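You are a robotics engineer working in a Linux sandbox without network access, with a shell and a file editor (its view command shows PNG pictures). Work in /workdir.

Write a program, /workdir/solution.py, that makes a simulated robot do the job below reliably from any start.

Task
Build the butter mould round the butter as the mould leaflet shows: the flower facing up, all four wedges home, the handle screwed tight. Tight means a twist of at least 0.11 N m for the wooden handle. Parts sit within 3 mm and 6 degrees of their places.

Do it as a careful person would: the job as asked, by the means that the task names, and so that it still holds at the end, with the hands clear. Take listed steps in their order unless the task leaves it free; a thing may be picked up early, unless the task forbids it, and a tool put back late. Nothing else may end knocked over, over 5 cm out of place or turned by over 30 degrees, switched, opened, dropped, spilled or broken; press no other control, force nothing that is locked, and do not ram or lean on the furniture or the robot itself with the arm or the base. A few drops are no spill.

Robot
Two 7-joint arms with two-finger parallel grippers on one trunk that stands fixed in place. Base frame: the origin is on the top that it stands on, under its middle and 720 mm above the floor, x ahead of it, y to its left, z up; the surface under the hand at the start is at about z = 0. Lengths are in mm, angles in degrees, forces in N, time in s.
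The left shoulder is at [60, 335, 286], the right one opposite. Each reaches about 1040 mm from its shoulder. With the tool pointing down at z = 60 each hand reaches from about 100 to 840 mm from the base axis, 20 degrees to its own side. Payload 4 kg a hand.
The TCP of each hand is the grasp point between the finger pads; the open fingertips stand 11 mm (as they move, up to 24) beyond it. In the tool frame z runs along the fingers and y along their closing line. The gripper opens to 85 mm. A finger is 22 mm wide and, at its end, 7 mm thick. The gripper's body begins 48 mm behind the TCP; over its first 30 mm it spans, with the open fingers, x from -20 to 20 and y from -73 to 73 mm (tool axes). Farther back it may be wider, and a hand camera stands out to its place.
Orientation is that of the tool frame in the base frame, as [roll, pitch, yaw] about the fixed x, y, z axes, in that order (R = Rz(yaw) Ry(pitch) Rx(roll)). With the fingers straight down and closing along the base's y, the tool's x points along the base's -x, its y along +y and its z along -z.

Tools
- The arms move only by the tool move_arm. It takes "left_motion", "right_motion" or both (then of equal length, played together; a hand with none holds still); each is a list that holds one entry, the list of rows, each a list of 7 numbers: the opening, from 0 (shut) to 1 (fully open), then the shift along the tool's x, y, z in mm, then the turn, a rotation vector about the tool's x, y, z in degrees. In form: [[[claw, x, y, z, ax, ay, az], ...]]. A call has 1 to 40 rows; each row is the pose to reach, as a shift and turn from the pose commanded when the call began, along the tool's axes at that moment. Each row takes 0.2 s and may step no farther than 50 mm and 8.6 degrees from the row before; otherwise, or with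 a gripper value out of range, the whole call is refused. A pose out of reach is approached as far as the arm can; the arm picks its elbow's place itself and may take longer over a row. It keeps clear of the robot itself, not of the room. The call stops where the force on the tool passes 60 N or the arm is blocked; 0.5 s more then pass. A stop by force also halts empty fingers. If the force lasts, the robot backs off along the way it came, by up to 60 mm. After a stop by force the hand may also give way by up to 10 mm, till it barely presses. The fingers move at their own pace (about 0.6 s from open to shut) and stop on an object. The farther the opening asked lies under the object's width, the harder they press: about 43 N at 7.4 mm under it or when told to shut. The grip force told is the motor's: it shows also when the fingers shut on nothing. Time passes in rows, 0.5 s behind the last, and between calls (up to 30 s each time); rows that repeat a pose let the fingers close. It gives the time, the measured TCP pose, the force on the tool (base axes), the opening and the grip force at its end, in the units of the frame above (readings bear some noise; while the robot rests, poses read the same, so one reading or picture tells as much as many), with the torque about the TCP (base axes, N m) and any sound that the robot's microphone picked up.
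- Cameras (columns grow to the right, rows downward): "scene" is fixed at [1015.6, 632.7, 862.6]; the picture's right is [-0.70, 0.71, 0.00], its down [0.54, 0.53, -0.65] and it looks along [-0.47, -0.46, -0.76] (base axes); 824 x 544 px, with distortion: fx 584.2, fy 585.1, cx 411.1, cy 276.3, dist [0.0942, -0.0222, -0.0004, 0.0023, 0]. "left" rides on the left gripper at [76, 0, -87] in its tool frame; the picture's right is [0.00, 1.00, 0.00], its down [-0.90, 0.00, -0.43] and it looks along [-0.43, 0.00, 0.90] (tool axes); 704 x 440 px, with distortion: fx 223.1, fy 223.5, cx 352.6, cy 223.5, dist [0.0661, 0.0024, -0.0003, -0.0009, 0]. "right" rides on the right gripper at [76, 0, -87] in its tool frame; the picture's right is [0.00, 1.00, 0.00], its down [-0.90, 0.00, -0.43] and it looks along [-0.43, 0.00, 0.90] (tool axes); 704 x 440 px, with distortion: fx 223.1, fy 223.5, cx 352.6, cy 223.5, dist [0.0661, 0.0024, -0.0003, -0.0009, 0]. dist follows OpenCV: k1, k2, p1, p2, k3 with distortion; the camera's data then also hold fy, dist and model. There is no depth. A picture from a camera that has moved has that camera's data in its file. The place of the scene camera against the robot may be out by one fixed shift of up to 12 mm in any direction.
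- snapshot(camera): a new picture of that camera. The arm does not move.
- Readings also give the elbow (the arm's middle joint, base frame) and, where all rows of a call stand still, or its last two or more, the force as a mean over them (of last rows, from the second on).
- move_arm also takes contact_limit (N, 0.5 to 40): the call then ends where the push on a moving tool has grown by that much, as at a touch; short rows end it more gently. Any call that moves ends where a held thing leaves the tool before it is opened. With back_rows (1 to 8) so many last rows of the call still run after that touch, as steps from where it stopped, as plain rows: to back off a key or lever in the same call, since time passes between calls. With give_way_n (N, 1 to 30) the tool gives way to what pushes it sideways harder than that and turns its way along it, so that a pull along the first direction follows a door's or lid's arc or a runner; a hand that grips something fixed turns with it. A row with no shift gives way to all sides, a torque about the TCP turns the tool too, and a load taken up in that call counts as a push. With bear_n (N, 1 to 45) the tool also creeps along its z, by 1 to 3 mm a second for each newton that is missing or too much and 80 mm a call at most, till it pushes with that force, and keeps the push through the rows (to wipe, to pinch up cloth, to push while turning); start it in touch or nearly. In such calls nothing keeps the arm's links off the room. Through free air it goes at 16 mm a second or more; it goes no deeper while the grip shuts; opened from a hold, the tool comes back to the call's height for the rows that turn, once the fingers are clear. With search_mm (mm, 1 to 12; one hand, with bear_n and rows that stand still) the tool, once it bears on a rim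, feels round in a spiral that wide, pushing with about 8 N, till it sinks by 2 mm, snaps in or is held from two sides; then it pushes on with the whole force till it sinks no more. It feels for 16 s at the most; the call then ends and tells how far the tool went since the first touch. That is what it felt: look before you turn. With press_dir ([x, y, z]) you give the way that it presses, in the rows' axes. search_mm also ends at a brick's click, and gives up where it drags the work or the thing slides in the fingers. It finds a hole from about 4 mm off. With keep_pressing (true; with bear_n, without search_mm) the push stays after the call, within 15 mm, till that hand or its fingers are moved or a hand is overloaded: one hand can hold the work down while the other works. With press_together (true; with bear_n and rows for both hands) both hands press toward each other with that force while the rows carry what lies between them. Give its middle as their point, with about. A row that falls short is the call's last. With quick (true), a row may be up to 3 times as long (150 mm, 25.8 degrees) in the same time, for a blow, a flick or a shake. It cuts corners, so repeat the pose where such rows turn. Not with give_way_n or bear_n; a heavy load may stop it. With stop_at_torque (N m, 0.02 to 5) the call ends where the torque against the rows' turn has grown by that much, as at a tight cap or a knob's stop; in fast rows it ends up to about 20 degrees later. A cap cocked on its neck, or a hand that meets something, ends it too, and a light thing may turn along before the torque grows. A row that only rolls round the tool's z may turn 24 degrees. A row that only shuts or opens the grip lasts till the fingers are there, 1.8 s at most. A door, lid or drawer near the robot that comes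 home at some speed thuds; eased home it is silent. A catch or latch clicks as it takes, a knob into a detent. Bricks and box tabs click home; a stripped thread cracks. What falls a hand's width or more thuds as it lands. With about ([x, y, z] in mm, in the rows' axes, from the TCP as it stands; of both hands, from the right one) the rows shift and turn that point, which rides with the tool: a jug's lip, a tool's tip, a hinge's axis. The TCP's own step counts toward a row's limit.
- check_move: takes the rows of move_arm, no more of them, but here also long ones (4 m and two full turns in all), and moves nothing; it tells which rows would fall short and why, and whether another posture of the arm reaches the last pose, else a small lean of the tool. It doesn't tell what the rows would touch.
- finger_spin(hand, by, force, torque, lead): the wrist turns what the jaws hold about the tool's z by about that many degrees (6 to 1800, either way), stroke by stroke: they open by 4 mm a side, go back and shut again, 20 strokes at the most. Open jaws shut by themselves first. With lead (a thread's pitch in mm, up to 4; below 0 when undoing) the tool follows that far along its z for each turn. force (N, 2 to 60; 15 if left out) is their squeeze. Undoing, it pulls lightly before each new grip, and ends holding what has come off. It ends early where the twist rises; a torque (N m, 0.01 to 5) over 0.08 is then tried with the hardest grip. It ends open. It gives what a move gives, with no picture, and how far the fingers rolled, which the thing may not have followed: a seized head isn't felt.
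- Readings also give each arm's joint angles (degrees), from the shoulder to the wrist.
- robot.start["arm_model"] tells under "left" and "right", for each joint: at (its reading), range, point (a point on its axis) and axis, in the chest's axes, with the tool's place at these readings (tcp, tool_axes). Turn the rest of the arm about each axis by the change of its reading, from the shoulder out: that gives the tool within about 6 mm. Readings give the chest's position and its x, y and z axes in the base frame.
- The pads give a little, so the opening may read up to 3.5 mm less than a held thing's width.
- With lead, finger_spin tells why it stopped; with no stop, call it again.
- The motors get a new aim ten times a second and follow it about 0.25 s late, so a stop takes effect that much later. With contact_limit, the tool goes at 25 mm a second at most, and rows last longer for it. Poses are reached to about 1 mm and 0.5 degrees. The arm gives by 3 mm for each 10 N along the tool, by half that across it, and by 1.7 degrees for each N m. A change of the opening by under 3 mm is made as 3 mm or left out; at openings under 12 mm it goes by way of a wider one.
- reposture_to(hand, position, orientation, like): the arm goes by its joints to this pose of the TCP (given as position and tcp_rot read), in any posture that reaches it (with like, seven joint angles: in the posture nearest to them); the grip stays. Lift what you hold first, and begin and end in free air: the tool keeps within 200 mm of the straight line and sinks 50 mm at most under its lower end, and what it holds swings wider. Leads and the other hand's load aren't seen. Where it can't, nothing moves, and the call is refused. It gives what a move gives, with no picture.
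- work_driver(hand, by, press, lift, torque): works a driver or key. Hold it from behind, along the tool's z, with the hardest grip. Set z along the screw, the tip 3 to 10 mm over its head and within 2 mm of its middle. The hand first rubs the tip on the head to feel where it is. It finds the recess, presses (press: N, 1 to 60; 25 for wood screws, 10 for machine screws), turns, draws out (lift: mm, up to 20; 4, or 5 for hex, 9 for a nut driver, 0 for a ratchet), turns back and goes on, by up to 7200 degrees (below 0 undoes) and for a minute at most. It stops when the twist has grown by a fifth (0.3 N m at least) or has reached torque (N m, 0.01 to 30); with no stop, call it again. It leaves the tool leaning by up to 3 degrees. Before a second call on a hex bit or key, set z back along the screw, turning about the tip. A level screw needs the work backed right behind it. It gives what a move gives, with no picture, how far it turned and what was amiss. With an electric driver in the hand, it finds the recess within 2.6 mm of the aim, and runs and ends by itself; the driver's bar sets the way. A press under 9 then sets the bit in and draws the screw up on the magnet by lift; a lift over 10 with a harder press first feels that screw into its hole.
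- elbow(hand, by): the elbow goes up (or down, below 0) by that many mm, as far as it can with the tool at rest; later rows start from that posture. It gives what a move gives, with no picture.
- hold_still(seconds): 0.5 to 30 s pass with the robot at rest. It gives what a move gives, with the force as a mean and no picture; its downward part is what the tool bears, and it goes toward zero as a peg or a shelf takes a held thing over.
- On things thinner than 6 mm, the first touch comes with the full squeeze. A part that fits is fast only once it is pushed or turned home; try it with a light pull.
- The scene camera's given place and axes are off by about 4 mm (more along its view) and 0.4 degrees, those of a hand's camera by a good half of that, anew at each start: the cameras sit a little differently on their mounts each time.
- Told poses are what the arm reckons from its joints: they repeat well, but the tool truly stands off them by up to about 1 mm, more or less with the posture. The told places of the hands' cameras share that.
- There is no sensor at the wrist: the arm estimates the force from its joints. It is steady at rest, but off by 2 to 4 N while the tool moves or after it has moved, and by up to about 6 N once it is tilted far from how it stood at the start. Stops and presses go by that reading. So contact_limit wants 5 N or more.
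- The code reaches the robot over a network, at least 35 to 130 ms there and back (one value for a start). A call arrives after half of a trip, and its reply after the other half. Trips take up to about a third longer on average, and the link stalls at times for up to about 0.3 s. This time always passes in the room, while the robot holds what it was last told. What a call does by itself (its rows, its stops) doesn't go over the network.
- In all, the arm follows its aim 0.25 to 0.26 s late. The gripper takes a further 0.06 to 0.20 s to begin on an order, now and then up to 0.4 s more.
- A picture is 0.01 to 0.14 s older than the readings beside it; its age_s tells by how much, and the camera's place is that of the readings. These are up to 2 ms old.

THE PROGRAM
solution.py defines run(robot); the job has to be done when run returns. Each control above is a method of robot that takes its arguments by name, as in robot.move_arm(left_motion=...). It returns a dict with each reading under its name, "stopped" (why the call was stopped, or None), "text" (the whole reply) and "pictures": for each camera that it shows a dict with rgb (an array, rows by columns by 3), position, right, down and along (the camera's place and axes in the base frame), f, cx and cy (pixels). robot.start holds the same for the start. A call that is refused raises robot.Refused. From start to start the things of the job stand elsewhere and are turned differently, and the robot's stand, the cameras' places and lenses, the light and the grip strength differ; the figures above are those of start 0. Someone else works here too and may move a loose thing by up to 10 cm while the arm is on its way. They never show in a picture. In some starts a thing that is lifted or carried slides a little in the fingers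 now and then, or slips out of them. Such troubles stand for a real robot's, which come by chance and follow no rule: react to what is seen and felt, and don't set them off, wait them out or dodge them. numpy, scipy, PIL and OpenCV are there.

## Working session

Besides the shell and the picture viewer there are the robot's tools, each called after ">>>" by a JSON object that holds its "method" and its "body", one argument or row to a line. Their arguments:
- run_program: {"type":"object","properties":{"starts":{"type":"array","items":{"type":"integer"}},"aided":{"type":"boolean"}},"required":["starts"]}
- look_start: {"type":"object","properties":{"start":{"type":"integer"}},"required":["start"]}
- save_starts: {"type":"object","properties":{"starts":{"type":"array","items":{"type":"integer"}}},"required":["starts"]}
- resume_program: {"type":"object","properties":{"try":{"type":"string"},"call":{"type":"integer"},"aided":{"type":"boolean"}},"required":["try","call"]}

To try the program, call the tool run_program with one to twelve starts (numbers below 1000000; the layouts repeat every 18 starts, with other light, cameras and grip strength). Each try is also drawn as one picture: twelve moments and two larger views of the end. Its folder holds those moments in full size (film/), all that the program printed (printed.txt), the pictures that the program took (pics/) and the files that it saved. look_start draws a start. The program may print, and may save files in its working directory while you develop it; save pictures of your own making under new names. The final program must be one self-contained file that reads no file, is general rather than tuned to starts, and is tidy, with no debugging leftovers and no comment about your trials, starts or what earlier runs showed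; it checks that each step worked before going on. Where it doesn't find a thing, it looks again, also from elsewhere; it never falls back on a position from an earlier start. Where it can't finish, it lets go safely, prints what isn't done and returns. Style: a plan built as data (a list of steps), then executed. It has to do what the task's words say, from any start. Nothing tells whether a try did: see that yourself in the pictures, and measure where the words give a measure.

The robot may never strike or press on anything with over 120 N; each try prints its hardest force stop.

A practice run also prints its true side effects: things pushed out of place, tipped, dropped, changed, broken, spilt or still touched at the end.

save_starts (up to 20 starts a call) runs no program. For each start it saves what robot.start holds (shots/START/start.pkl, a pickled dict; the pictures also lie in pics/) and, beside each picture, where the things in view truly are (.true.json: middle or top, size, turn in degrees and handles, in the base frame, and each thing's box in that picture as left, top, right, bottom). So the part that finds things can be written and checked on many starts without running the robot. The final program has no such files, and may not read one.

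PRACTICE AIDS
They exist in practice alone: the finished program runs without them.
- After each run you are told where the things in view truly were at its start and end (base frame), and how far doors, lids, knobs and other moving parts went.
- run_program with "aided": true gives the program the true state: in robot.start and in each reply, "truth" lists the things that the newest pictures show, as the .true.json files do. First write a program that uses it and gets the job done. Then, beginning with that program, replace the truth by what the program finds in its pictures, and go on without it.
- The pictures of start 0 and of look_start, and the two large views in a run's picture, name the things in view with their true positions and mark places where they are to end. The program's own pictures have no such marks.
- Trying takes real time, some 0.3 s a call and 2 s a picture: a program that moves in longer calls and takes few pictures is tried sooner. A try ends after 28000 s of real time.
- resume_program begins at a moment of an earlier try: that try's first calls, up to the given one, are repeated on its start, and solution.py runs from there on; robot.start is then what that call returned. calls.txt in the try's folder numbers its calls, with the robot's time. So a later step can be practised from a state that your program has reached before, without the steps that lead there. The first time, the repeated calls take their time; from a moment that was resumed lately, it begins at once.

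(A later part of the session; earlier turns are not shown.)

```bash
cd /workdir; cat parts/a_geometry.py | sed -n 130,233p; cat parts/d_bench.py
```

```text
    def entry(self, starts, ways, margin=0.0):
        """The share of each way at which it enters the shape (grown by margin); inf if never."""
        nearest = np.full(len(starts), np.inf)
        for planes in self.pieces:
            height = starts @ planes[:, :3].T + planes[:, 3] - margin
            rate = ways @ planes[:, :3].T
            crossing = -height / np.where(abs(rate) < 1e-9, 1e-9, rate)
            enters = np.where(rate <= -1e-9, crossing, 0).max(1).clip(0)
            leaves = np.where(rate > -1e-9, crossing, 1).min(1).clip(max=1)
            nearest = np.where(enters < leaves, np.minimum(nearest, enters), nearest)
        return nearest

    def distance(self, points):
        """About how far each point lies outside the shape."""
        return np.min([(points @ p[:, :3].T + p[:, 3]).max(1) for p in self.pieces], axis=0)

    def outline(self, eye):
        """Indices of the stretches that show as edges from a point in the shape's own frame."""
        ways = eye - self.points
        turning = (ways * self.normal_a).sum(1) * (ways * self.normal_b).sum(1) < 0
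        chosen = np.flatnonzero(self.sharp | turning)
        return chosen[np.isinf(self.entry(self.points[chosen], ways[chosen], -0.2))]

    def joined_by(self, parts):
        """This shape with others, each given with its pose, fixed to it."""
        whole, parts = copy.copy(self), [(self, np.eye(4)), *parts]
        whole.pieces = [planes @ inv(pose) for shape, pose in parts for planes in shape.pieces]
        whole.points = np.vstack([carry(pose, shape.points) for shape, pose in parts])
        whole.sharp = np.concatenate([shape.sharp for shape, _ in parts])
        whole.spans, whole.normal_a, whole.normal_b = np.concatenate(
            [np.array([shape.spans, shape.normal_a, shape.normal_b]) @ pose[:3, :3].T for shape, pose in parts], 1)
        return whole


# Colours: redness, yellowness and brightness against the table's, each with its spread.
PALE = ((-0.03, 0.03, 0.25), (0.12, 0.14, 0.45))
RUDDY = ((0.14, 0.13, -0.05), (0.05, 0.16, 0.45))
DARK = ((0.05, -0.20, -0.72), (0.12, 0.20, 0.28))
YELLOW = ((-0.14, 0.16, 0.42), (0.08, 0.14, 0.35))
ANY = ((0.0, 0.0, 0.0), (9.0, 9.0, 9.0))
WHITE = ((-0.16, -0.28, 0.35), (0.08, 0.09, 0.40))


def flower_marks(z):
    petals = [ring(3.9, z, 8, x, y) for x, y, _ in ring(11.4, 0, 8)]
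    leaves = [[(19.7, 0), (31, 3.6), (43, 0), (31, -3.6)],
              [(19.7, 0), (30.3, 13.7), (44, 15.6)], [(19.7, 0), (30.3, -13.7), (44, -15.6)]]
    return [ring(4.5, z, 8), *petals,
            *(np.array([(s * x, y, z) for x, y in leaf]) for leaf in leaves for s in (-1, 1))]


def tenon(s):
    return np.vstack([box((s * 27, s * 63), both(8), (26.5, 50.5)), box((s * 67,), both(5.5), (29, 48))])


def window(x, y):
    return rectangle((x - 9.2, x + 9.2), (19.3, 45.7), y)[:, [0, 2, 1]]


RAIL_HOLES = [(105, y) for y in (-69, -23, 23, 69)]

# Each shape stands on z = 0 as it does in the mould, and is gripped across its y.
SHAPES = {
    "base": Shape([box(both(90), both(100), (0, 30))],
                  [rectangle(both(28.8), (y - 8.8, y + 8.8), 30) for y in both(60)], RUDDY),
    "end": Shape([box(both(28), both(8), (0, 71)), tenon(-1), tenon(1)],
                 [rectangle((x - 5.8, x + 5.8), both(4), 50.5) for x in both(50)], PALE),
    "side": Shape([box(both(88), both(8), (0, 65))],
                  [window(x, y) for x in both(60) for y in both(8)], RUDDY),
    "plate": Shape([box(both(50.8), both(26.8), (0, 16))], flower_marks(16), PALE),
    "butter": Shape([rounded_box(49.7, 26, 38, 3)], [], YELLOW),
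    "lid": Shape([box(both(50.8), both(26.9), (0, 14.6)), lathe((13, 13), (13, 28.3)),
                  lathe((5, 27), (5, 39.8), (3.1, 42.8))], [ring(3.1, 42.8, 8)], PALE),
    "wedge": Shape([box(both(4), both(7.7), (30.5, 70.2)),
                    np.vstack([box(both(4.4), both(3.4), (6.8, 31.5)), box(both(1.3), both(3.2), (0,))])],
                   [], DARK, 3.0),
    "handle": Shape([lathe((13, 0), (13, 16.5)),
                     lathe((13, 15.6), (16.9, 24), (17.9, 33), (17.5, 42), (15, 48.5), (6.5, 52))],
                    [ring(5.2, 0, 10), ring(15, 48.5)], RUDDY),
    "rack": Shape([box(both(125), both(125), (0, 10)), box((93, 117), both(90), (9, 42))],
                  [ring(6, 42, 8, x, y) for x, y in RAIL_HOLES], ANY, 8.0),
    "board": Shape([box(both(110), both(125), (0, 10))], [], ANY, 8.0),
    "leaflet": Shape([np.vstack([box((92, 97), both(210), (0,)), box((-49,), both(210), (265,))])], [], WHITE, 12.0),
}


def fingertip(opening):
    """How far the fingertips stand beyond the TCP at this opening."""
    return np.sqrt(57.15 ** 2 - (opening / 2 - 4.9) ** 2) - 32.6


@functools.cache
def gripper_shape(opening):
    """The gripper with its camera and wrist, in the tool frame."""
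    half, tip = opening / 2, fingertip(opening)
    finger = [box(both(11), (half, half + 7), (tip - 37.5, tip)),
              np.vstack([box(both(7.5), (half + 3, half + 11), (tip - 4,)),
                         box(both(7.5), (half + 3, half + 16), (tip - 18, tip - 40))]),
              np.vstack([box(both(13), (half, half + 18), (tip - 36,)), box(both(10), (half + 35,), (tip - 44, tip - 56)),
                         box(both(20), (half,), (tip - 52,)), box(both(20), (6,), (-75,)),
                         box(both(14), (68,), (-62, -78))])]
    body = [lathe((22, -48), (41, -70), (41, -100)), lathe((57, -97), (57, -330)),
            box((40, 104), both(26), (-125, -96)), box((0, 90), both(48), (-200, -140))]
    return Shape([piece * [1, s, 1] for piece in finger for s in (-1, 1)] + body, spacing=7.0)


# ---------------------------------------------------------------- what stands where

WORK_AREA = ((200, 760), (-260, 760))
HANDY_AREA = ((340, 720), (-180, 700))
HANDY_SPOT = (490, 530)

# How far a thing may be off a pose found for it, along and about upright axes.
FLAT = (4, 4, 0.001, 0.001, 0.001, 4)
STANDING = (4, 4, 0.5, 0.1, 0.1, 4)
LEANING = (4, 4, 3, 6, 6, 6)
SHOVE, NUDGE, TIPPING = (13, 13, 0, 0, 0, 12), (3, 3, 0, 0, 0, 3), (0, 0, 7, 7, 7, 0)

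# Postures as roll, pitch and yaw; the yaw lays the axis of the next quarter turn toward upright along x.
UPRIGHT, ON_END, ON_FACE, ON_EDGE = (0, 0, 0), (0, -90, 90), (90, 0, 0), (90, 0, 90)
LYING = (0, 86, 90)


@dataclass
class Habit:
    """What is known of a kind of thing before looking."""
    number: int = 1
    levels: tuple = (0,)                        # heights at which it is laid out
    fallen: dict = field(default_factory=dict)  # other postures, with their quarter turns from upright
    posture: tuple = UPRIGHT                    # as it is laid out
    sure: float = 0.48                          # the share of its edges that must be met to find it
    gone: float = 0.5                           # and the share under which it is not where it was
    spread: tuple = STANDING
    scan: tuple = (6, 6, 0, 0, 0, 8)             # how far a first guess may be off
    turns: tuple = (0,)
    yaws: float = 90

    @property
    def postures(self):
        return {UPRIGHT: 0, **self.fallen}


HABITS = {
    "base": Habit(gone=0.34, spread=FLAT),
    "end": Habit(2, (10,), {ON_FACE: 1, (180, 0, 0): 2}),
    "side": Habit(2, (10,), {ON_END: 1, ON_EDGE: 2}),
    "butter": Habit(1, (10,), {ON_END: 1, ON_EDGE: 2}),
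    "plate": Habit(1, (0, 10), {ON_END: 1, ON_EDGE: 2, (180, 0, 90): 2}, sure=0.55, gone=0.58, spread=LEANING),
    "lid": Habit(1, (10,), {ON_END: 1, ON_FACE: 1, (130, 0, 0): 2, (180, 31, 90): 2}),
    "wedge": Habit(4, (12,), {ON_END: 1, ON_FACE: 1, (180, 0, 0): 2}, sure=0.3, gone=0.24, scan=(5, 5, 0, 0, 0, 30)),
    "handle": Habit(1, (0, 10), {LYING: 1, (0, 157, 90): 2, (180, 0, 0): 2}, LYING,
                    sure=0.45, gone=0.4, spread=LEANING, turns=(0, 180)),
    "board": Habit(sure=0.35, gone=0.25, spread=FLAT),
    "rack": Habit(sure=0.35, gone=0.25, spread=FLAT, turns=(0, 180)),
    "leaflet": Habit(sure=0.3, gone=0.2, spread=FLAT, scan=(3, 40, 0, 0, 0, 1), yaws=30),
}
ALIKE_TURNED_OVER = ("plate", "end")
LOADS = {"board": ("end", "side"), "rack": ("butter",)}
NESTING = [{"wedge", "rack"}, {"wedge", "end"}, {"end", "base"}, {"side", "end"}, {"handle", "lid"}]
LOCKED_BY = {"end": "side", "plate": "butter", "butter": "side", "side": "wedge", "lid": "handle"}


@dataclass(eq=False)
class Thing:
    kind: str
    pose: np.ndarray
    seated: object = None       # the step that has fitted it
    misses: int = 0             # how often the fingers have failed to take it since it was last moved

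    @property
    def shape(self):
        return SHAPES[self.kind]

    @property
    def habit(self):
        return HABITS[self.kind]

    @property
    def middle(self):
        return carry(self.pose, self.shape.middle)

    @property
    def posture(self):
        def folded(up):
            return np.r_[abs(up[:2]), up[2]]
        return min(self.habit.postures, key=lambda turn: norm(folded(frame(0, 0, 0, *turn)[2, :3]) - folded(self.pose[2, :3])))

    def coincides_with(self, other):
        corners = carry(inv(other.pose) @ self.pose, self.shape.corners)
        return self.kind == other.kind and abs(other.shape.distance(corners)).max() < 4

    def move_to(self, pose):
        """Takes this pose; that of the round handle is rolled about its axis so that its y lies level."""
        if self.kind == "handle" and pose[2, 2] > -0.99:
            axis = pose[:3, 2]
            level = unit(np.cross(UP, axis) if axis[2] < 0.9 else np.cross(axis, [1, 0, 0]))
            pose = pose.copy()
            pose[:3, :2] = np.c_[np.cross(level, axis), level]
        self.pose = pose


def leans(*angles):
    """All tilts, in steps of 13 degrees about two level axes, of which the larger is one of these angles."""
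    return [frame(roll=roll, pitch=pitch) for roll, pitch in itertools.product(range(-39, 40, 13), repeat=2)
            if max(abs(roll), abs(pitch)) in angles]


def around(point, reach):
    return [(c - reach, c + reach) for c in point[:2]]


def is_within(point, area):
    return all(low < c < high for c, (low, high) in zip(point, area))


def nearest_views(views, point):
    return sorted(views, key=lambda view: norm(view.camera[:3, 3] - point))[:4]


def likeliest(entries, count):
    """The items of the best of these pairs of merit and item."""
    return [item for _, item in sorted(entries, key=lambda entry: -entry[0])[:count]]


def gap(shape, pose, other, place):
    """About how far two shapes are apart; below 0 they overlap."""
    there = inv(place) @ pose
    rough = other.distance(carry(there, shape.middle[None]))[0] - shape.radius
    if rough > 40:
        return rough
    return min(other.distance(carry(there, shape.probes)).min(),
               shape.distance(carry(inv(there), other.probes)).min())


def levelled(shape, pose):
    """The tilt of a pose, and the pose turned about the shape's middle until one of its axes stands upright."""
    axis = pose[:3, abs(pose[2, :3]).argmax()]
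    axis = axis * np.sign(axis[2])
    tilt, middle = angle_between(axis, UP), carry(pose, shape.middle)
    return tilt, from_change(np.r_[middle, tilt * unit(np.cross(axis, UP))]) @ frame(*-middle) @ pose


class Bench:
    """The things on the table, as far as they have been seen."""

    def __init__(self):
        self.things, self.table_colour = [], None
        self.in_vain = []       # things as they were thought to lie when the fingers tried for them
        self.lost = [Thing(kind, frame(*HANDY_SPOT)) for kind, habit in HABITS.items() for _ in range(habit.number)]

    def of_kind(self, *kinds):
        return [thing for thing in self.things if thing.kind in kinds]

    def solids(self, *left_out):
        return [(thing.shape, thing.pose) for thing in self.things if thing not in left_out]

    def clearance(self, shape, pose, *left_out):
        return min([gap(shape, pose, *solid) for solid in self.solids(*left_out)], default=np.inf)

    def ground(self, places, *left_out):
        """The height of the highest surface at each of these places."""
        starts, heights = np.c_[places[:, :2], np.full(len(places), 300.0)], np.zeros(len(places))
        for shape, pose in self.solids(*left_out):
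            share = shape.entry(carry(inv(pose), starts), np.tile(-300 * pose[2, :3], (len(starts), 1)))
            heights = np.maximum(heights, 300 * (1 - share))
        return heights

    def crowding(self, thing, pose):
        """How much stands round a thing at this pose, or how unevenly it rests; what is near and high counts the most."""
        middle, ways = carry(pose, thing.shape.middle), ring(1, 0, 16)
        reaches = ((carry(pose, thing.shape.corners) - middle) @ ways.T).max(0) + np.c_[[0, 8, 20, 35, 55, 75]]
        heights = self.ground((middle + reaches[..., None] * ways).reshape(-1, 3), thing).reshape(reaches.shape)
        heights -= self.ground(middle[None], thing)
        return abs(heights[0]).mean() + (heights - 0.6 * (reaches - reaches[0])).clip(0).mean(1).sum()

    def place(self, thing, pose):
        """Notes where a thing is; the fitted parts go with the base."""
        if thing.kind == "base":
            for part in self.things:
                if part.seated:
                    part.pose = pose @ inv(thing.pose) @ part.pose
        thing.move_to(pose)
        if thing in self.lost:
            self.lost.remove(thing)
            self.things.append(thing)

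    def lose(self, thing):
        if thing in self.things:
            self.things.remove(thing)
            self.lost.append(thing)
            thing.seated = None

    def is_locked(self, thing):
        """Whether a fitted part is hidden or held in its place by a later one."""
        return thing.seated and any(other.seated for other in self.of_kind(LOCKED_BY.get(thing.kind)))

    def refit(self, thing, views, scan=None):
        """The best fit of a thing to these views, from where it is thought to be; a wrong colour lowers its quality."""
        shape, others, spread = thing.shape, self.solids(thing), thing.habit.spread
        if levelled(shape, thing.pose)[0] < 0.5 and spread != LEANING or spread == FLAT:
            found = fit(shape, thing.pose, spread, views, others, scan=scan)
        else:
            found = fit(shape, thing.pose, LEANING, views, others, scan=scan)
            tilt, level = levelled(shape, found.pose)
            if tilt < 3.5 and thing.posture != LYING:
                flat = fit(shape, level, STANDING, views, others)
                found = flat if flat.quality > found.quality - 0.04 else found
        found.quality *= min(1, 0.5 + 2 * colour_match(shape, found.pose, views, self.table_colour))
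        return found

    def guesses(self, chart, kind, rests, hints=(), scans=()):
        """The likeliest fits of a thing that rests in one of these ways, or lies near one of the hints."""
        shape, habit = SHAPES[kind], HABITS[kind]
        yaws = np.arange(-habit.yaws, habit.yaws, min(12, np.degrees(2 * chart.cell / shape.radius)))
        sectors = list(itertools.product(rests, np.array_split(yaws, 4 if kind == "wedge" else 1)))
        peaks = [peak for sector in sectors for peak in chart.candidates(*sector, max(5, 80 // len(sectors)))]

        def swept(pose, limits):
            pivot = upright_pivot(shape, pose)
            merit, moved = sweep(shape, pose, pivot, limits, nearest_views(chart.views, pivot[:3, 3]), ())
            return merit, moved @ inv(pivot) @ pose

        for count, limits in zip((1500, 200, 120, 60), scans or [habit.scan]):
            peaks = [swept(pose, limits) for pose in likeliest(peaks, count)]
            hints = [swept(pose, limits)[1] for pose in hints]
        things = [Thing(kind, pose) for pose in [*hints, *likeliest(peaks, 8 + 5 * habit.number + len(rests) // 16)]]
        return [(kind, self.refit(thing, nearest_views(chart.views, thing.middle))) for thing in things]

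    def has_room_for(self, thing):
        for other in self.things:
            nested = ({thing.kind, other.kind} in NESTING and min(thing.pose[2, 2], other.pose[2, 2]) > 0.8
                      and (other.seated or not (thing.habit.fallen and other.habit.fallen)))
            doubled = other.kind == thing.kind and norm(other.middle - thing.middle) < 9
            if not nested and (doubled or gap(thing.shape, thing.pose, other.shape, other.pose) < -3):
                return False
        return carry(thing.pose, thing.shape.corners)[:, 2].min() > -4

    def is_credible(self, thing):
        """Whether a thing could lie there, and has not been tried for there too often."""
        tries = sum(other.kind == thing.kind and norm(other.middle - thing.middle) < 25 for other in self.in_vain)
        return tries < 5 and self.has_room_for(thing)

    def is_afloat(self, shape, pose):
        return min(self.clearance(shape, pose), carry(pose, shape.corners)[:, 2].min()) > 4

    def admit(self, guesses):
        """Takes good guesses for lost things, those that explain the most edges first."""
        for kind, found in sorted(guesses, key=lambda guess: -guess[1].count * (guess[1].quality - HABITS[guess[0]].sure)):
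            thing = next((thing for thing in self.lost if thing.kind == kind), None)
            if thing and found.quality > thing.habit.sure and self.is_credible(Thing(kind, found.pose)):
                self.place(thing, found.pose)
                trace("found", thing, found)

    def lost_kinds(self):
        return list(dict.fromkeys(thing.kind for thing in self.lost))

    def take_stock(self, views):
        """Searches for all that is missing as it is laid out: everywhere, and then round what stands on each board."""
        def search(kinds, area):
            guesses = []
            for kind in (kind for kind in self.lost_kinds() if kind in kinds):
                shape, habit = SHAPES[kind], HABITS[kind]
                rests = [frame(z=level, yaw=turn) @ resting(shape, *habit.posture)
                         for level in habit.levels for turn in habit.turns]
                guesses += self.guesses(Map(shape, views, area, self.table_colour), kind, rests)
            self.admit(guesses)

        parts = HABITS.keys() - LOADS.keys()
        search(parts, WORK_AREA)
        for board, load in LOADS.items():
            for kinds, reach in ((parts, 130), ([board], 38)):
                if places := [thing.middle for thing in self.of_kind(*load)]:
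                    search(kinds, around((np.min(places, 0) + np.max(places, 0)) / 2, reach))

    def stages(self, area):
        """Heights and tilts at which things may lie: level on what is known, then leaning or piled up, then leaning steeply."""
        grid = np.array(list(itertools.product(*(np.arange(low, high, 5.0) for low, high in area))))
        heights, cells = np.unique((self.ground(grid, *self.of_kind("leaflet")) / 5).round() * 5, return_counts=True)
        levels = {0, 10, *heights[(cells > 40) & (heights < 100)]}
        return [[*itertools.product(levels, leans(0))],
                [*itertools.product(levels, leans(13, 26)), *itertools.product(range(18, 100, 8), leans(0))],
                [*itertools.product(levels, leans(39))]]

    def fallen_guesses(self, chart, kind, stage, hints=()):
        """The likeliest fits of a part in any posture, at the heights and tilts of one stage."""
        shape, habit = SHAPES[kind], HABITS[kind]
        rests = [frame(z=level, yaw=turn) @ resting(shape, *posture, lean) for level, lean in stage
                 for posture in habit.postures for turn in ((0, 180) if posture[1] or posture[0] % 180 else (0,))]
        return [found for _, found in self.guesses(chart, kind, rests, hints, (NUDGE, habit.scan, TIPPING, NUDGE))]

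    def suspects(self, views, area, hints, depth):
        """Parts as they may lie in an area, stage by stage."""
        stages = self.stages(area)
        charts, named = {kind: Map(SHAPES[kind], views, area, self.table_colour) for kind in hints}, []
        for stage, kind in itertools.product(stages[:depth], hints):
            shape, habit = SHAPES[kind], HABITS[kind]
            if not habit.fallen:
                rests = [frame(yaw=turn) @ resting(shape) for turn in habit.turns]
                self.admit(self.guesses(charts[kind], kind, rests) if stage is stages[0] else [])
                continue
            ranked = sorted(((found.quality - 0.12 * self.is_afloat(shape, found.pose), Thing(kind, found.pose))
                             for found in self.fallen_guesses(charts[kind], kind, stage, hints[kind])), key=lambda entry: -entry[0])
            fresh = (thing for merit, thing in ranked if merit > (0.5 if stage is stages[0] else 0.38)
                     and self.is_credible(thing) and not any(thing.coincides_with(other) for other in named))
            for thing in itertools.islice(fresh, 2):
                named.append(thing)
                yield thing

    def review(self, views, area):
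        """Checks the things in an area against new views."""
        for thing in sorted(self.things, key=lambda thing: thing.kind != "base"):
            if is_within(thing.middle, area) and not self.is_locked(thing):
                close = nearest_views(views, thing.middle)
                found = unless_beaten(self.refit(thing, close), self.refit(thing, close, SHOVE), 0.15)
                trace("review", thing, found)
                has_moved = not thing.seated or norm(carry(found.pose, thing.shape.middle) - thing.middle) > 3
                if found.quality < thing.habit.gone and found.count > 25:
                    self.lose(thing)
                elif found.quality > thing.habit.sure and has_moved:
                    thing.seated = None
                    self.place(thing, found.pose)

    def in_the_way(self, thing, solids):
        """The highest loose part that lies on a thing or reaches into these solids; the butter may be taken out again."""
        parts = [other for other in self.things if other is not thing and other.habit.fallen
                 and (not other.seated or other.kind == "butter" and thing.kind == "end")]
        lying = [other for other in parts if other.middle[2] > thing.middle[2] + 4
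                 and gap(thing.shape, thing.pose, other.shape, other.pose) < 1.5
                 or any(gap(*solid, other.shape, other.pose) < 0 for solid in solids)]
        return max(lying, key=lambda other: other.middle[2], default=None)

    def free_holes(self, wedge, rest):
        """A wedge stands only in a hole of the rail."""
        for rack, hole, yaw in itertools.product(self.of_kind("rack"), RAIL_HOLES[::-1], range(0, 360, 30)):
            place = carry(rack.pose, np.array([*hole, 12]))
            pose = frame(*place, yaw=yaw) @ rest
            if self.clearance(wedge.shape, pose, wedge, rack) > 15:
                yield pose

    def free_places(self, thing, rest):
        """Poses in which a thing could rest this way on a level surface with room round it, the handiest first."""
        if thing.kind == "wedge" and rest[2, 2] > 0.9:
            yield from self.free_holes(thing, rest)
            return
        places = itertools.product(range(380, 661, 35), range(-100, 701, 35))
        places = sorted(places, key=lambda place: 0.5 * norm(place - thing.middle[:2]) + norm(np.subtract(place, HANDY_SPOT)))
        for room, place, yaw in itertools.product((33, 12), places, (0, 180, 90, 270)):
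            pose = frame(*place, yaw=yaw + bearing(place - SHOULDER[:2])) @ rest
            footing = np.vstack([carry(pose, thing.shape.corners), pose[:3, 3]])
            under = self.ground(footing + 6 * unit(footing - footing.mean(0)), thing)
            is_level = under.max() < min(13, under.min() + 2)
            if is_level and self.clearance(thing.shape, raised(pose, under[0] + room + 2), thing) > room:
                yield raised(pose, under[0])
```

```bash
cd /workdir; sed -n 1,330p parts/f_work.py
```

```text
# ---------------------------------------------------------------- handling the parts

FAST, STEADY, SLOW, CREEP = 38.0, 22.0, 5.0, 1.5       # mm a row

# Places of the hand to look from: x, y, z and heading over the table, or round a spot.
SURVEY = [(480, 580, 230, 90), (500, 380, 230, 90), (510, 170, 230, 90), (510, -30, 220, 90),
          (510, -60, 200, 0), (560, 200, 220, 0), (580, 480, 220, 0), (400, 560, 230, 0)]
ROUND_THE_BASE = [(0, 0, 200, 0), (0, 0, 135, 90), (0, 0, 135, 0), (0, 0, 135, -90)]
ROUND_A_SPOT = [(20, 60, 170, 90), (-30, 60, 170, 0), (30, -40, 170, 0), (-30, -50, 170, -90)]
SHIFTS = [(0, 0), (45, 50), (-40, -45), (-35, 50), (45, -45)]
NUDGES = [(0, 0), (0.8, 0.4), (-0.5, -0.4), (1.8, -0.2)]
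SOFT_SQUEEZE = 1.45         # the farthest under the butter's width that the fingers are asked to shut
LEAST_CHANGE = 2.25         # of the opening, that is still made (as 3 mm)
TWIST, PITCH, STROKE = 0.16, 2, 155     # for the handle: N m, mm a turn and degrees at a time
MOST_SURVEYS, MOST_SETBACKS = 7, 24


class Worker:
    def __init__(self, robot, plan):
        self.hand, self.bench, self.plan = Hand(robot), Bench(), plan
        self.base = next(thing for thing in self.bench.lost if thing.kind == "base")
        self.held = self.grip = self.taken_from = None      # grip is the held thing's pose in the tool's frame
        self.surveys = self.setbacks = self.fruitless = 0

    # ---- getting about

    def clearance(self, tool, opening, floor=0.0):
        solids = [(gripper_shape(round(opening)), tool)] + ([(self.held.shape, tool @ self.grip)] if self.held else [])
        return min(min(self.bench.clearance(shape, pose, self.held), carry(pose, shape.corners)[:, 2].min() - floor)
                   for shape, pose in solids)

    def go(self, *legs, touch=None):
        """Moves the hand and what it holds; with touch it ends at a push of so many N. Returns whether it got there."""
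        hand, thing, width = self.hand, self.held, self.hand.width
        arrived = hand.move(*legs, **({"contact_limit": touch} if touch else {}))
        if thing:
            thing.pose = hand.pose @ self.grip
            if hand.width < width - 3 or not hand.holds_something():
                raise Setback(f"the {thing.kind} has slipped", thing)
        if hand.stopped and not (touch or "left the tool" in hand.stopped):
            raise Setback(f"the arm was {hand.stopped}", thing)
        return arrived

    def bring(self, *legs, touch=None):
        """Like go, with poses of the held thing."""
        return self.go(*((pose @ inv(self.grip), stride) for pose, stride in legs), touch=touch)

    def travel(self, goal):
        """Goes up, across and down to the goal by the lowest way that is clear; the hand turns while it hangs plumb."""
        hand, thing = self.hand, self.held
        margin = 14 + (0.3 * thing.shape.radius if thing and thing.posture != UPRIGHT else 0)      # it may swing in the fingers
        for _ in range(3):
            start, opening = hand.aim, max(hand.width, hand.opening)
            floor = 30 * (norm(start[:2, 3] - goal[:2, 3]) > 90)
            for height in np.arange(min(start[2, 3], goal[2, 3]), 420, 8):
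                across = [raised(pose, max(0, height - pose[2, 3])) for pose in (start, goal)]
                if abs(wrist_angle(start) - wrist_angle(goal)) > 15:
                    across[1:1] = map(plumb, list(across))
                across = list(map(within_reach, across))
                poses = [across[0], *(pose for ends in itertools.pairwise(across) for pose in between(*ends, 25))]
                if all(self.clearance(pose, opening, floor) > margin for pose in poses[::-1]):
                    break
            stops = [pose for pose, after in itertools.pairwise([*across, goal])
                     if min(norm(change_between(pose, other)) for other in (start, after)) > 3] + [goal]
            if self.go(*((pose, STEADY if thing else FAST) for pose in stops)):
                return

    def look_from(self, pose):
        if self.hand.is_contorted():
            self.hand.straighten()
        while self.clearance(within_reach(pose), self.hand.opening) < 15:
            pose = raised(pose, 8)
        self.travel(within_reach(pose))
        self.hand.raise_elbow()
        return self.hand.look()

    def look_round(self, places, x=0.0, y=0.0):
        return [self.look_from(frame(x, y) @ downward(*place)) for place in places]

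    # ---- finding things

    def survey(self):
        """Looks over the whole table for what is missing, each time from other places and more thoroughly."""
        hand, bench = self.hand, self.bench
        hand.opening = FULL_OPENING
        if not self.surveys:
            hand.make_ready()
        views = self.look_round(SURVEY, *SHIFTS[self.surveys % len(SHIFTS)])
        self.surveys += 1
        if bench.table_colour is None:
            views += self.calibrate(views)
        else:
            self.search(views, WORK_AREA, 1 + (self.surveys > 4))
        bench.take_stock(views)
        bench.in_vain.clear()

    def calibrate(self, views):
        """Finds the base, and from close views of it how the camera sits on the hand; returns one of those views."""
        hand, shape = self.hand, self.base.shape
        colour = np.median(np.vstack([hues(view.image[::8, ::8])[view.free[::8, ::8] > 0.9] for view in views]), 0)
        for _, pose in Map(shape, views, WORK_AREA, colour).candidates(resting(shape), np.arange(-90, 90, 2), 3):
            close = self.look_round(ROUND_THE_BASE, *pose[:2, 3])
            found, error = calibrate(pose, close)
            trace("calibrated", found, change_between(np.eye(4), error))
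            if found.quality > 0.6:
                hand.camera_error, self.bench.table_colour = error, colour
                self.bench.place(self.base, found.pose)
                for view in views:
                    view.camera = told_camera(view.picture) @ error
                return close[-1:]
        raise Setback("the base has not been found")

    def search(self, views, area, depth=3):
        """Searches pictures for the things that were lost in an area; a find is believed only after a closer look."""
        bench = self.bench
        while lost := [thing for thing in bench.lost if is_within(thing.middle, area)]:
            hints = {thing.kind: [self.seat_of(step) for step in self.open_steps() if step.kind == thing.kind] for thing in lost}
            for thing in lost:
                hints[thing.kind].append(thing.pose)
            if not any(self.believe(suspect, views) for suspect in bench.suspects(views, area, hints, depth)):
                self.fruitless += depth > 1
                return
            self.fruitless = 0

    def believe(self, suspect, views):
        """Looks closely at a suspect, and takes it, in whatever posture fits best, for a lost thing if the views bear it out."""
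        bench, height = self.bench, carry(suspect.pose, suspect.shape.corners)[:, 2].max() + 55
        place = np.clip(suspect.middle[:2], *np.transpose(HANDY_AREA))
        close = [self.look_from(downward(*place, height, heading) @ frame(-25, heading / 5)) for heading in (-90, 0, 90)]
        views += close
        fits = [max((bench.refit(Thing(suspect.kind, raised(suspect.pose, lift)), close, (2, 2, 2, 0, 0, 0))
                     for lift in range(-12, 13, 4)), key=lambda found: found.quality)]
        trace("suspect", suspect, fits[0], close)
        if suspect.kind in ALIKE_TURNED_OVER:
            over = frame(*suspect.shape.middle, roll=180) @ frame(*-suspect.shape.middle)
            fits.append(bench.refit(Thing(suspect.kind, fits[0].pose @ over), close))
            trace("over", fits[-1])
        area = around(suspect.middle, 30)
        fits += bench.fallen_guesses(Map(suspect.shape, close, area, bench.table_colour), suspect.kind, bench.stages(area)[0])
        count, least = len(bench.lost), max(0.44, 0.55 - 0.02 * self.fruitless)
        bench.admit([(suspect.kind, found) for found in fits if found.quality > least])
        return len(bench.lost) < count

    def look_again(self, spot, doubtful=None):
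        """Looks round a spot, checks what stands there and searches it for what has gone."""
        bench, area = self.bench, around(spot, 140)
        self.hand.opening = FULL_OPENING
        place = np.clip(spot[:2], *np.transpose(HANDY_AREA)) + 0.4 * np.array(SHIFTS[self.setbacks % len(SHIFTS)])
        views = self.look_round(ROUND_A_SPOT, *place)
        bench.lose(doubtful)
        self.search(views, area, 1)
        bench.review(views, area)
        self.search(views, area)

    # ---- picking up and putting down

    def fetch(self, thing, step, aside=False):
        """Picks a part up to fit it, or only sets it aside; one that lies fallen is first set upright in the open."""
        for _ in range(8):
            self.bench.in_vain.append(Thing(thing.kind, thing.pose))
            plan = thing.misses < 2 and self.approach(thing, step, aside)
            if not plan:
                self.draw_out(thing)
                continue
            (grip, place, is_seat), self.taken_from = plan, thing.pose
            thing.misses, thing.seated = thing.misses + 1, None
            self.grasp(thing, grip)
            thing.misses, self.bench.in_vain = 0, []
            self.lift()
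            if is_seat:
                self.grip = self.grip @ inv(place) @ self.seat_of(step)
                return
            self.set_down(place)
            if aside:
                return
        raise Setback(f"the {thing.kind} could not be set upright", thing)

    def clear_the_way(self, thing, step):
        """Sets aside what has fallen onto a part or onto its seat."""
        seat, grip = self.seat_of(step), USUAL_GRIPS[thing.kind][0]
        solids = [(thing.shape, raised(seat, height)) for height in (2, 30)]
        solids.append((gripper_shape(round(grip.width)), seat @ grip.tool))
        for _ in range(4):
            if other := self.bench.in_the_way(thing, solids):
                self.fetch(other, step, aside=True)

    def approach(self, thing, step, aside):
        """Plans a grip and brings the fingers before the thing, looking at it from two places."""
        for _ in range(3):
            plan = GripPlanner(self.bench, thing, self.seat_of(step)).plan(aside)
            if not plan:
                return None
            grip = plan[0]
            tool, self.hand.opening = thing.pose @ grip.tool, grip.opening
            back = frame(z=carry(inv(grip.tool), thing.shape.corners)[:, 2].min() - fingertip(grip.width) - 20)
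            beside = downward(*thing.middle[:2], (tool @ back)[2, 3] + 25, heading_of(tool)) @ frame(-55, 35)
            views = [self.look_from(beside), self.look_from(tool @ back)]
            found = self.bench.refit(thing, views, SHOVE)
            trace("inspect", thing, found, views)
            if found.quality + found.latest < 0.95:
                raise Setback(f"the {thing.kind} is not where it was", thing)
            self.bench.place(thing, found.pose)
            if norm(change_between(tool, thing.pose @ grip.tool) / [4, 4, 4, 8, 8, 8]) < 1:
                break
        self.go((thing.pose @ grip.tool @ back, STEADY))
        return plan

    def draw_out(self, thing):
        """Presses the shut fingers lightly on a thing that they cannot take, and slides it to where it lies freer."""
        hand, thing.misses = self.hand, 0
        start, end = GripPlanner(self.bench, thing).drag()
        hand.opening = 0
        self.travel(raised(start, 30))
        if thing.kind == "butter":
            self.go((raised(start, 5), SLOW), (raised(start, -1.2), 1), touch=5)
        elif not self.go((raised(start, 5), SLOW), (raised(start, -4), 1), touch=6):
            self.go((raised(hand.aim, -3), 1))
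        self.go((raised(end, hand.aim[2, 3] - end[2, 3]), 4), touch=14)
        thing.pose = frame(*(hand.pose - start)[:2, 3]) @ thing.pose
        self.go((raised(hand.aim, 30), 15))
        self.look_again(thing.middle, thing)
        if thing in self.bench.lost:
            raise Setback(f"the {thing.kind} is not where it was")

    def grasp(self, thing, grip):
        """Goes in along the fingers and shuts them."""
        hand, tool, width = self.hand, thing.pose @ grip.tool, grip.width
        self.go((tool, SLOW), touch=8)
        if norm(change_between(tool, hand.pose)) > 4.5:
            raise Setback(f"the fingers did not get to the {thing.kind}", thing)
        if thing.kind == "butter":
            width = self.shut_softly(width)
        else:
            hand.set_opening(0)
        if not (hand.holds_something() and -4 < hand.width - width < 2):
            raise Setback(f"the fingers missed the {thing.kind}", thing)
        self.held = thing
        self.grip = inv(tool @ from_change(change_between(tool, hand.pose) * [1, 0, 1, 0, 1, 0])) @ thing.pose

    def shut_softly(self, width):
        """Squares the butter between the fingers; then they make their least step from just off its faces,
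        anew till they hold with about 2 N. Returns the width that they have met."""
        hand = self.hand
        hand.set_opening(width + 0.3)
        for attempt in range(14):
            hand.set_opening(width + 5 + 0.37 * attempt % 1)
            hand.set_opening(width + 0.8 - 0.1 * (attempt % 3))
            hand.set_opening(max(hand.width - LEAST_CHANGE, width - SOFT_SQUEEZE))
            squeeze = hand.felt_squeeze()
            trace("soft", hand.width, squeeze)
            if squeeze > 1.9 - 0.05 * attempt:
                break
            if hand.width < width - 0.9:
                width -= 0.1 if squeeze > 0.6 else 0.8
        return width

    def lift(self):
        """Raises the held thing; one that has fallen under something is first drawn out sideways."""
        start, opening = self.hand.aim, self.hand.width
        least = min(self.clearance(start, opening), 0) - 2

        def is_open(free):
            poses = between(start, free, 6) + between(free, raised(free, 48), 8)
            return all(self.clearance(pose, opening) > least for pose in poses)

        if self.held.posture != self.held.habit.posture and not is_open(start):
            ways = (frame(*shift) @ start for reach in (15, 30, 50) for shift in ring(reach, 2, 8))
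            self.go((next(filter(is_open, ways), start), SLOW))
        self.go((raised(self.hand.aim, 14), 8))

    def can_put(self, pose):
        """Whether the arm can give the held thing this pose, as it sits in the fingers."""
        tool, gripper = pose @ inv(self.grip), gripper_shape(round(self.hand.width))
        room = min(self.bench.clearance(gripper, tool, self.held), carry(tool, gripper.corners)[:, 2].min())
        return room > -2 and strain(tool) < np.inf

    def place_to_rest(self):
        """A free place for the held thing, in a posture near its present one; else where it came from."""
        thing = self.held
        rests = [resting(thing.shape, *posture) @ turn for posture in thing.habit.postures for turn in (np.eye(4), HALF_TURN)]
        for rest in sorted(rests, key=lambda rest: norm(rest[2, :3] - thing.pose[2, :3])):
            if places := list(filter(self.can_put, itertools.islice(self.bench.free_places(thing, rest), 16))):
                return min(places, key=lambda place: strain(place @ inv(self.grip)))
        return self.taken_from

    def set_down(self, pose, hover=42):
        """Lowers the held thing till it rests, elsewhere if it has turned too far in the fingers or something is in the way."""
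        thing = self.held
        for pose in (pose, self.taken_from):
            for _ in range(3):
                self.travel(raised(pose, hover) @ inv(self.grip))
                is_seen = self.see_held(self.hand.look())
                if not self.can_put(pose):
                    pose = self.place_to_rest()
                if norm(change_between(raised(pose, hover), thing.pose)) < 8:
                    break
            depth = 30 * (thing.kind == "wedge" and pose[2, 2] > 0.9)       # of a hole in the rail
            self.bring((raised(pose, depth + 4), SLOW), (raised(pose, depth - 4), CREEP), (raised(pose, -4), 3), touch=6)
            if thing.middle[2] < carry(pose, thing.shape.middle)[2] + 6 + depth / 2 or not is_seen:
                break
        self.let_go()
        thing.move_to(pose)

    def let_go(self, room=14, back=40):
        hand, self.held = self.hand, None
        hand.set_opening(hand.width + room)
        self.go((hand.aim @ frame(z=-back), 15))

    def free_the_hand(self):
        """Puts down what is held, in the open or where it came from, and draws the fingers back."""
        hand, thing = self.hand, self.held
        hand.send(np.zeros((2, 6)))
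        if thing and hand.holds_something() and self.taken_from is not None:
            self.set_down(self.place_to_rest(), 100)
        else:
            self.let_go(8 * (hand.squeeze > 0.7))

    # ---- looking at the work

    def see_held(self, view):
        """Updates how the held thing sits in the fingers, as it may have slid; returns whether it was made out."""
        thing, pose = self.held, view.tool @ self.grip
        pivot, others = view.tool @ frame(z=fingertip(self.hand.width) - 10), self.bench.solids(thing)

        def slid(turn):
            turned = pivot @ frame(pitch=turn) @ inv(pivot) @ pose
            return fit(thing.shape, turned, (1.2, 0.5, 3, 0.5, 3, 2), [view], others, pivot, (8, 0, 13, 0, 12, 0))
```

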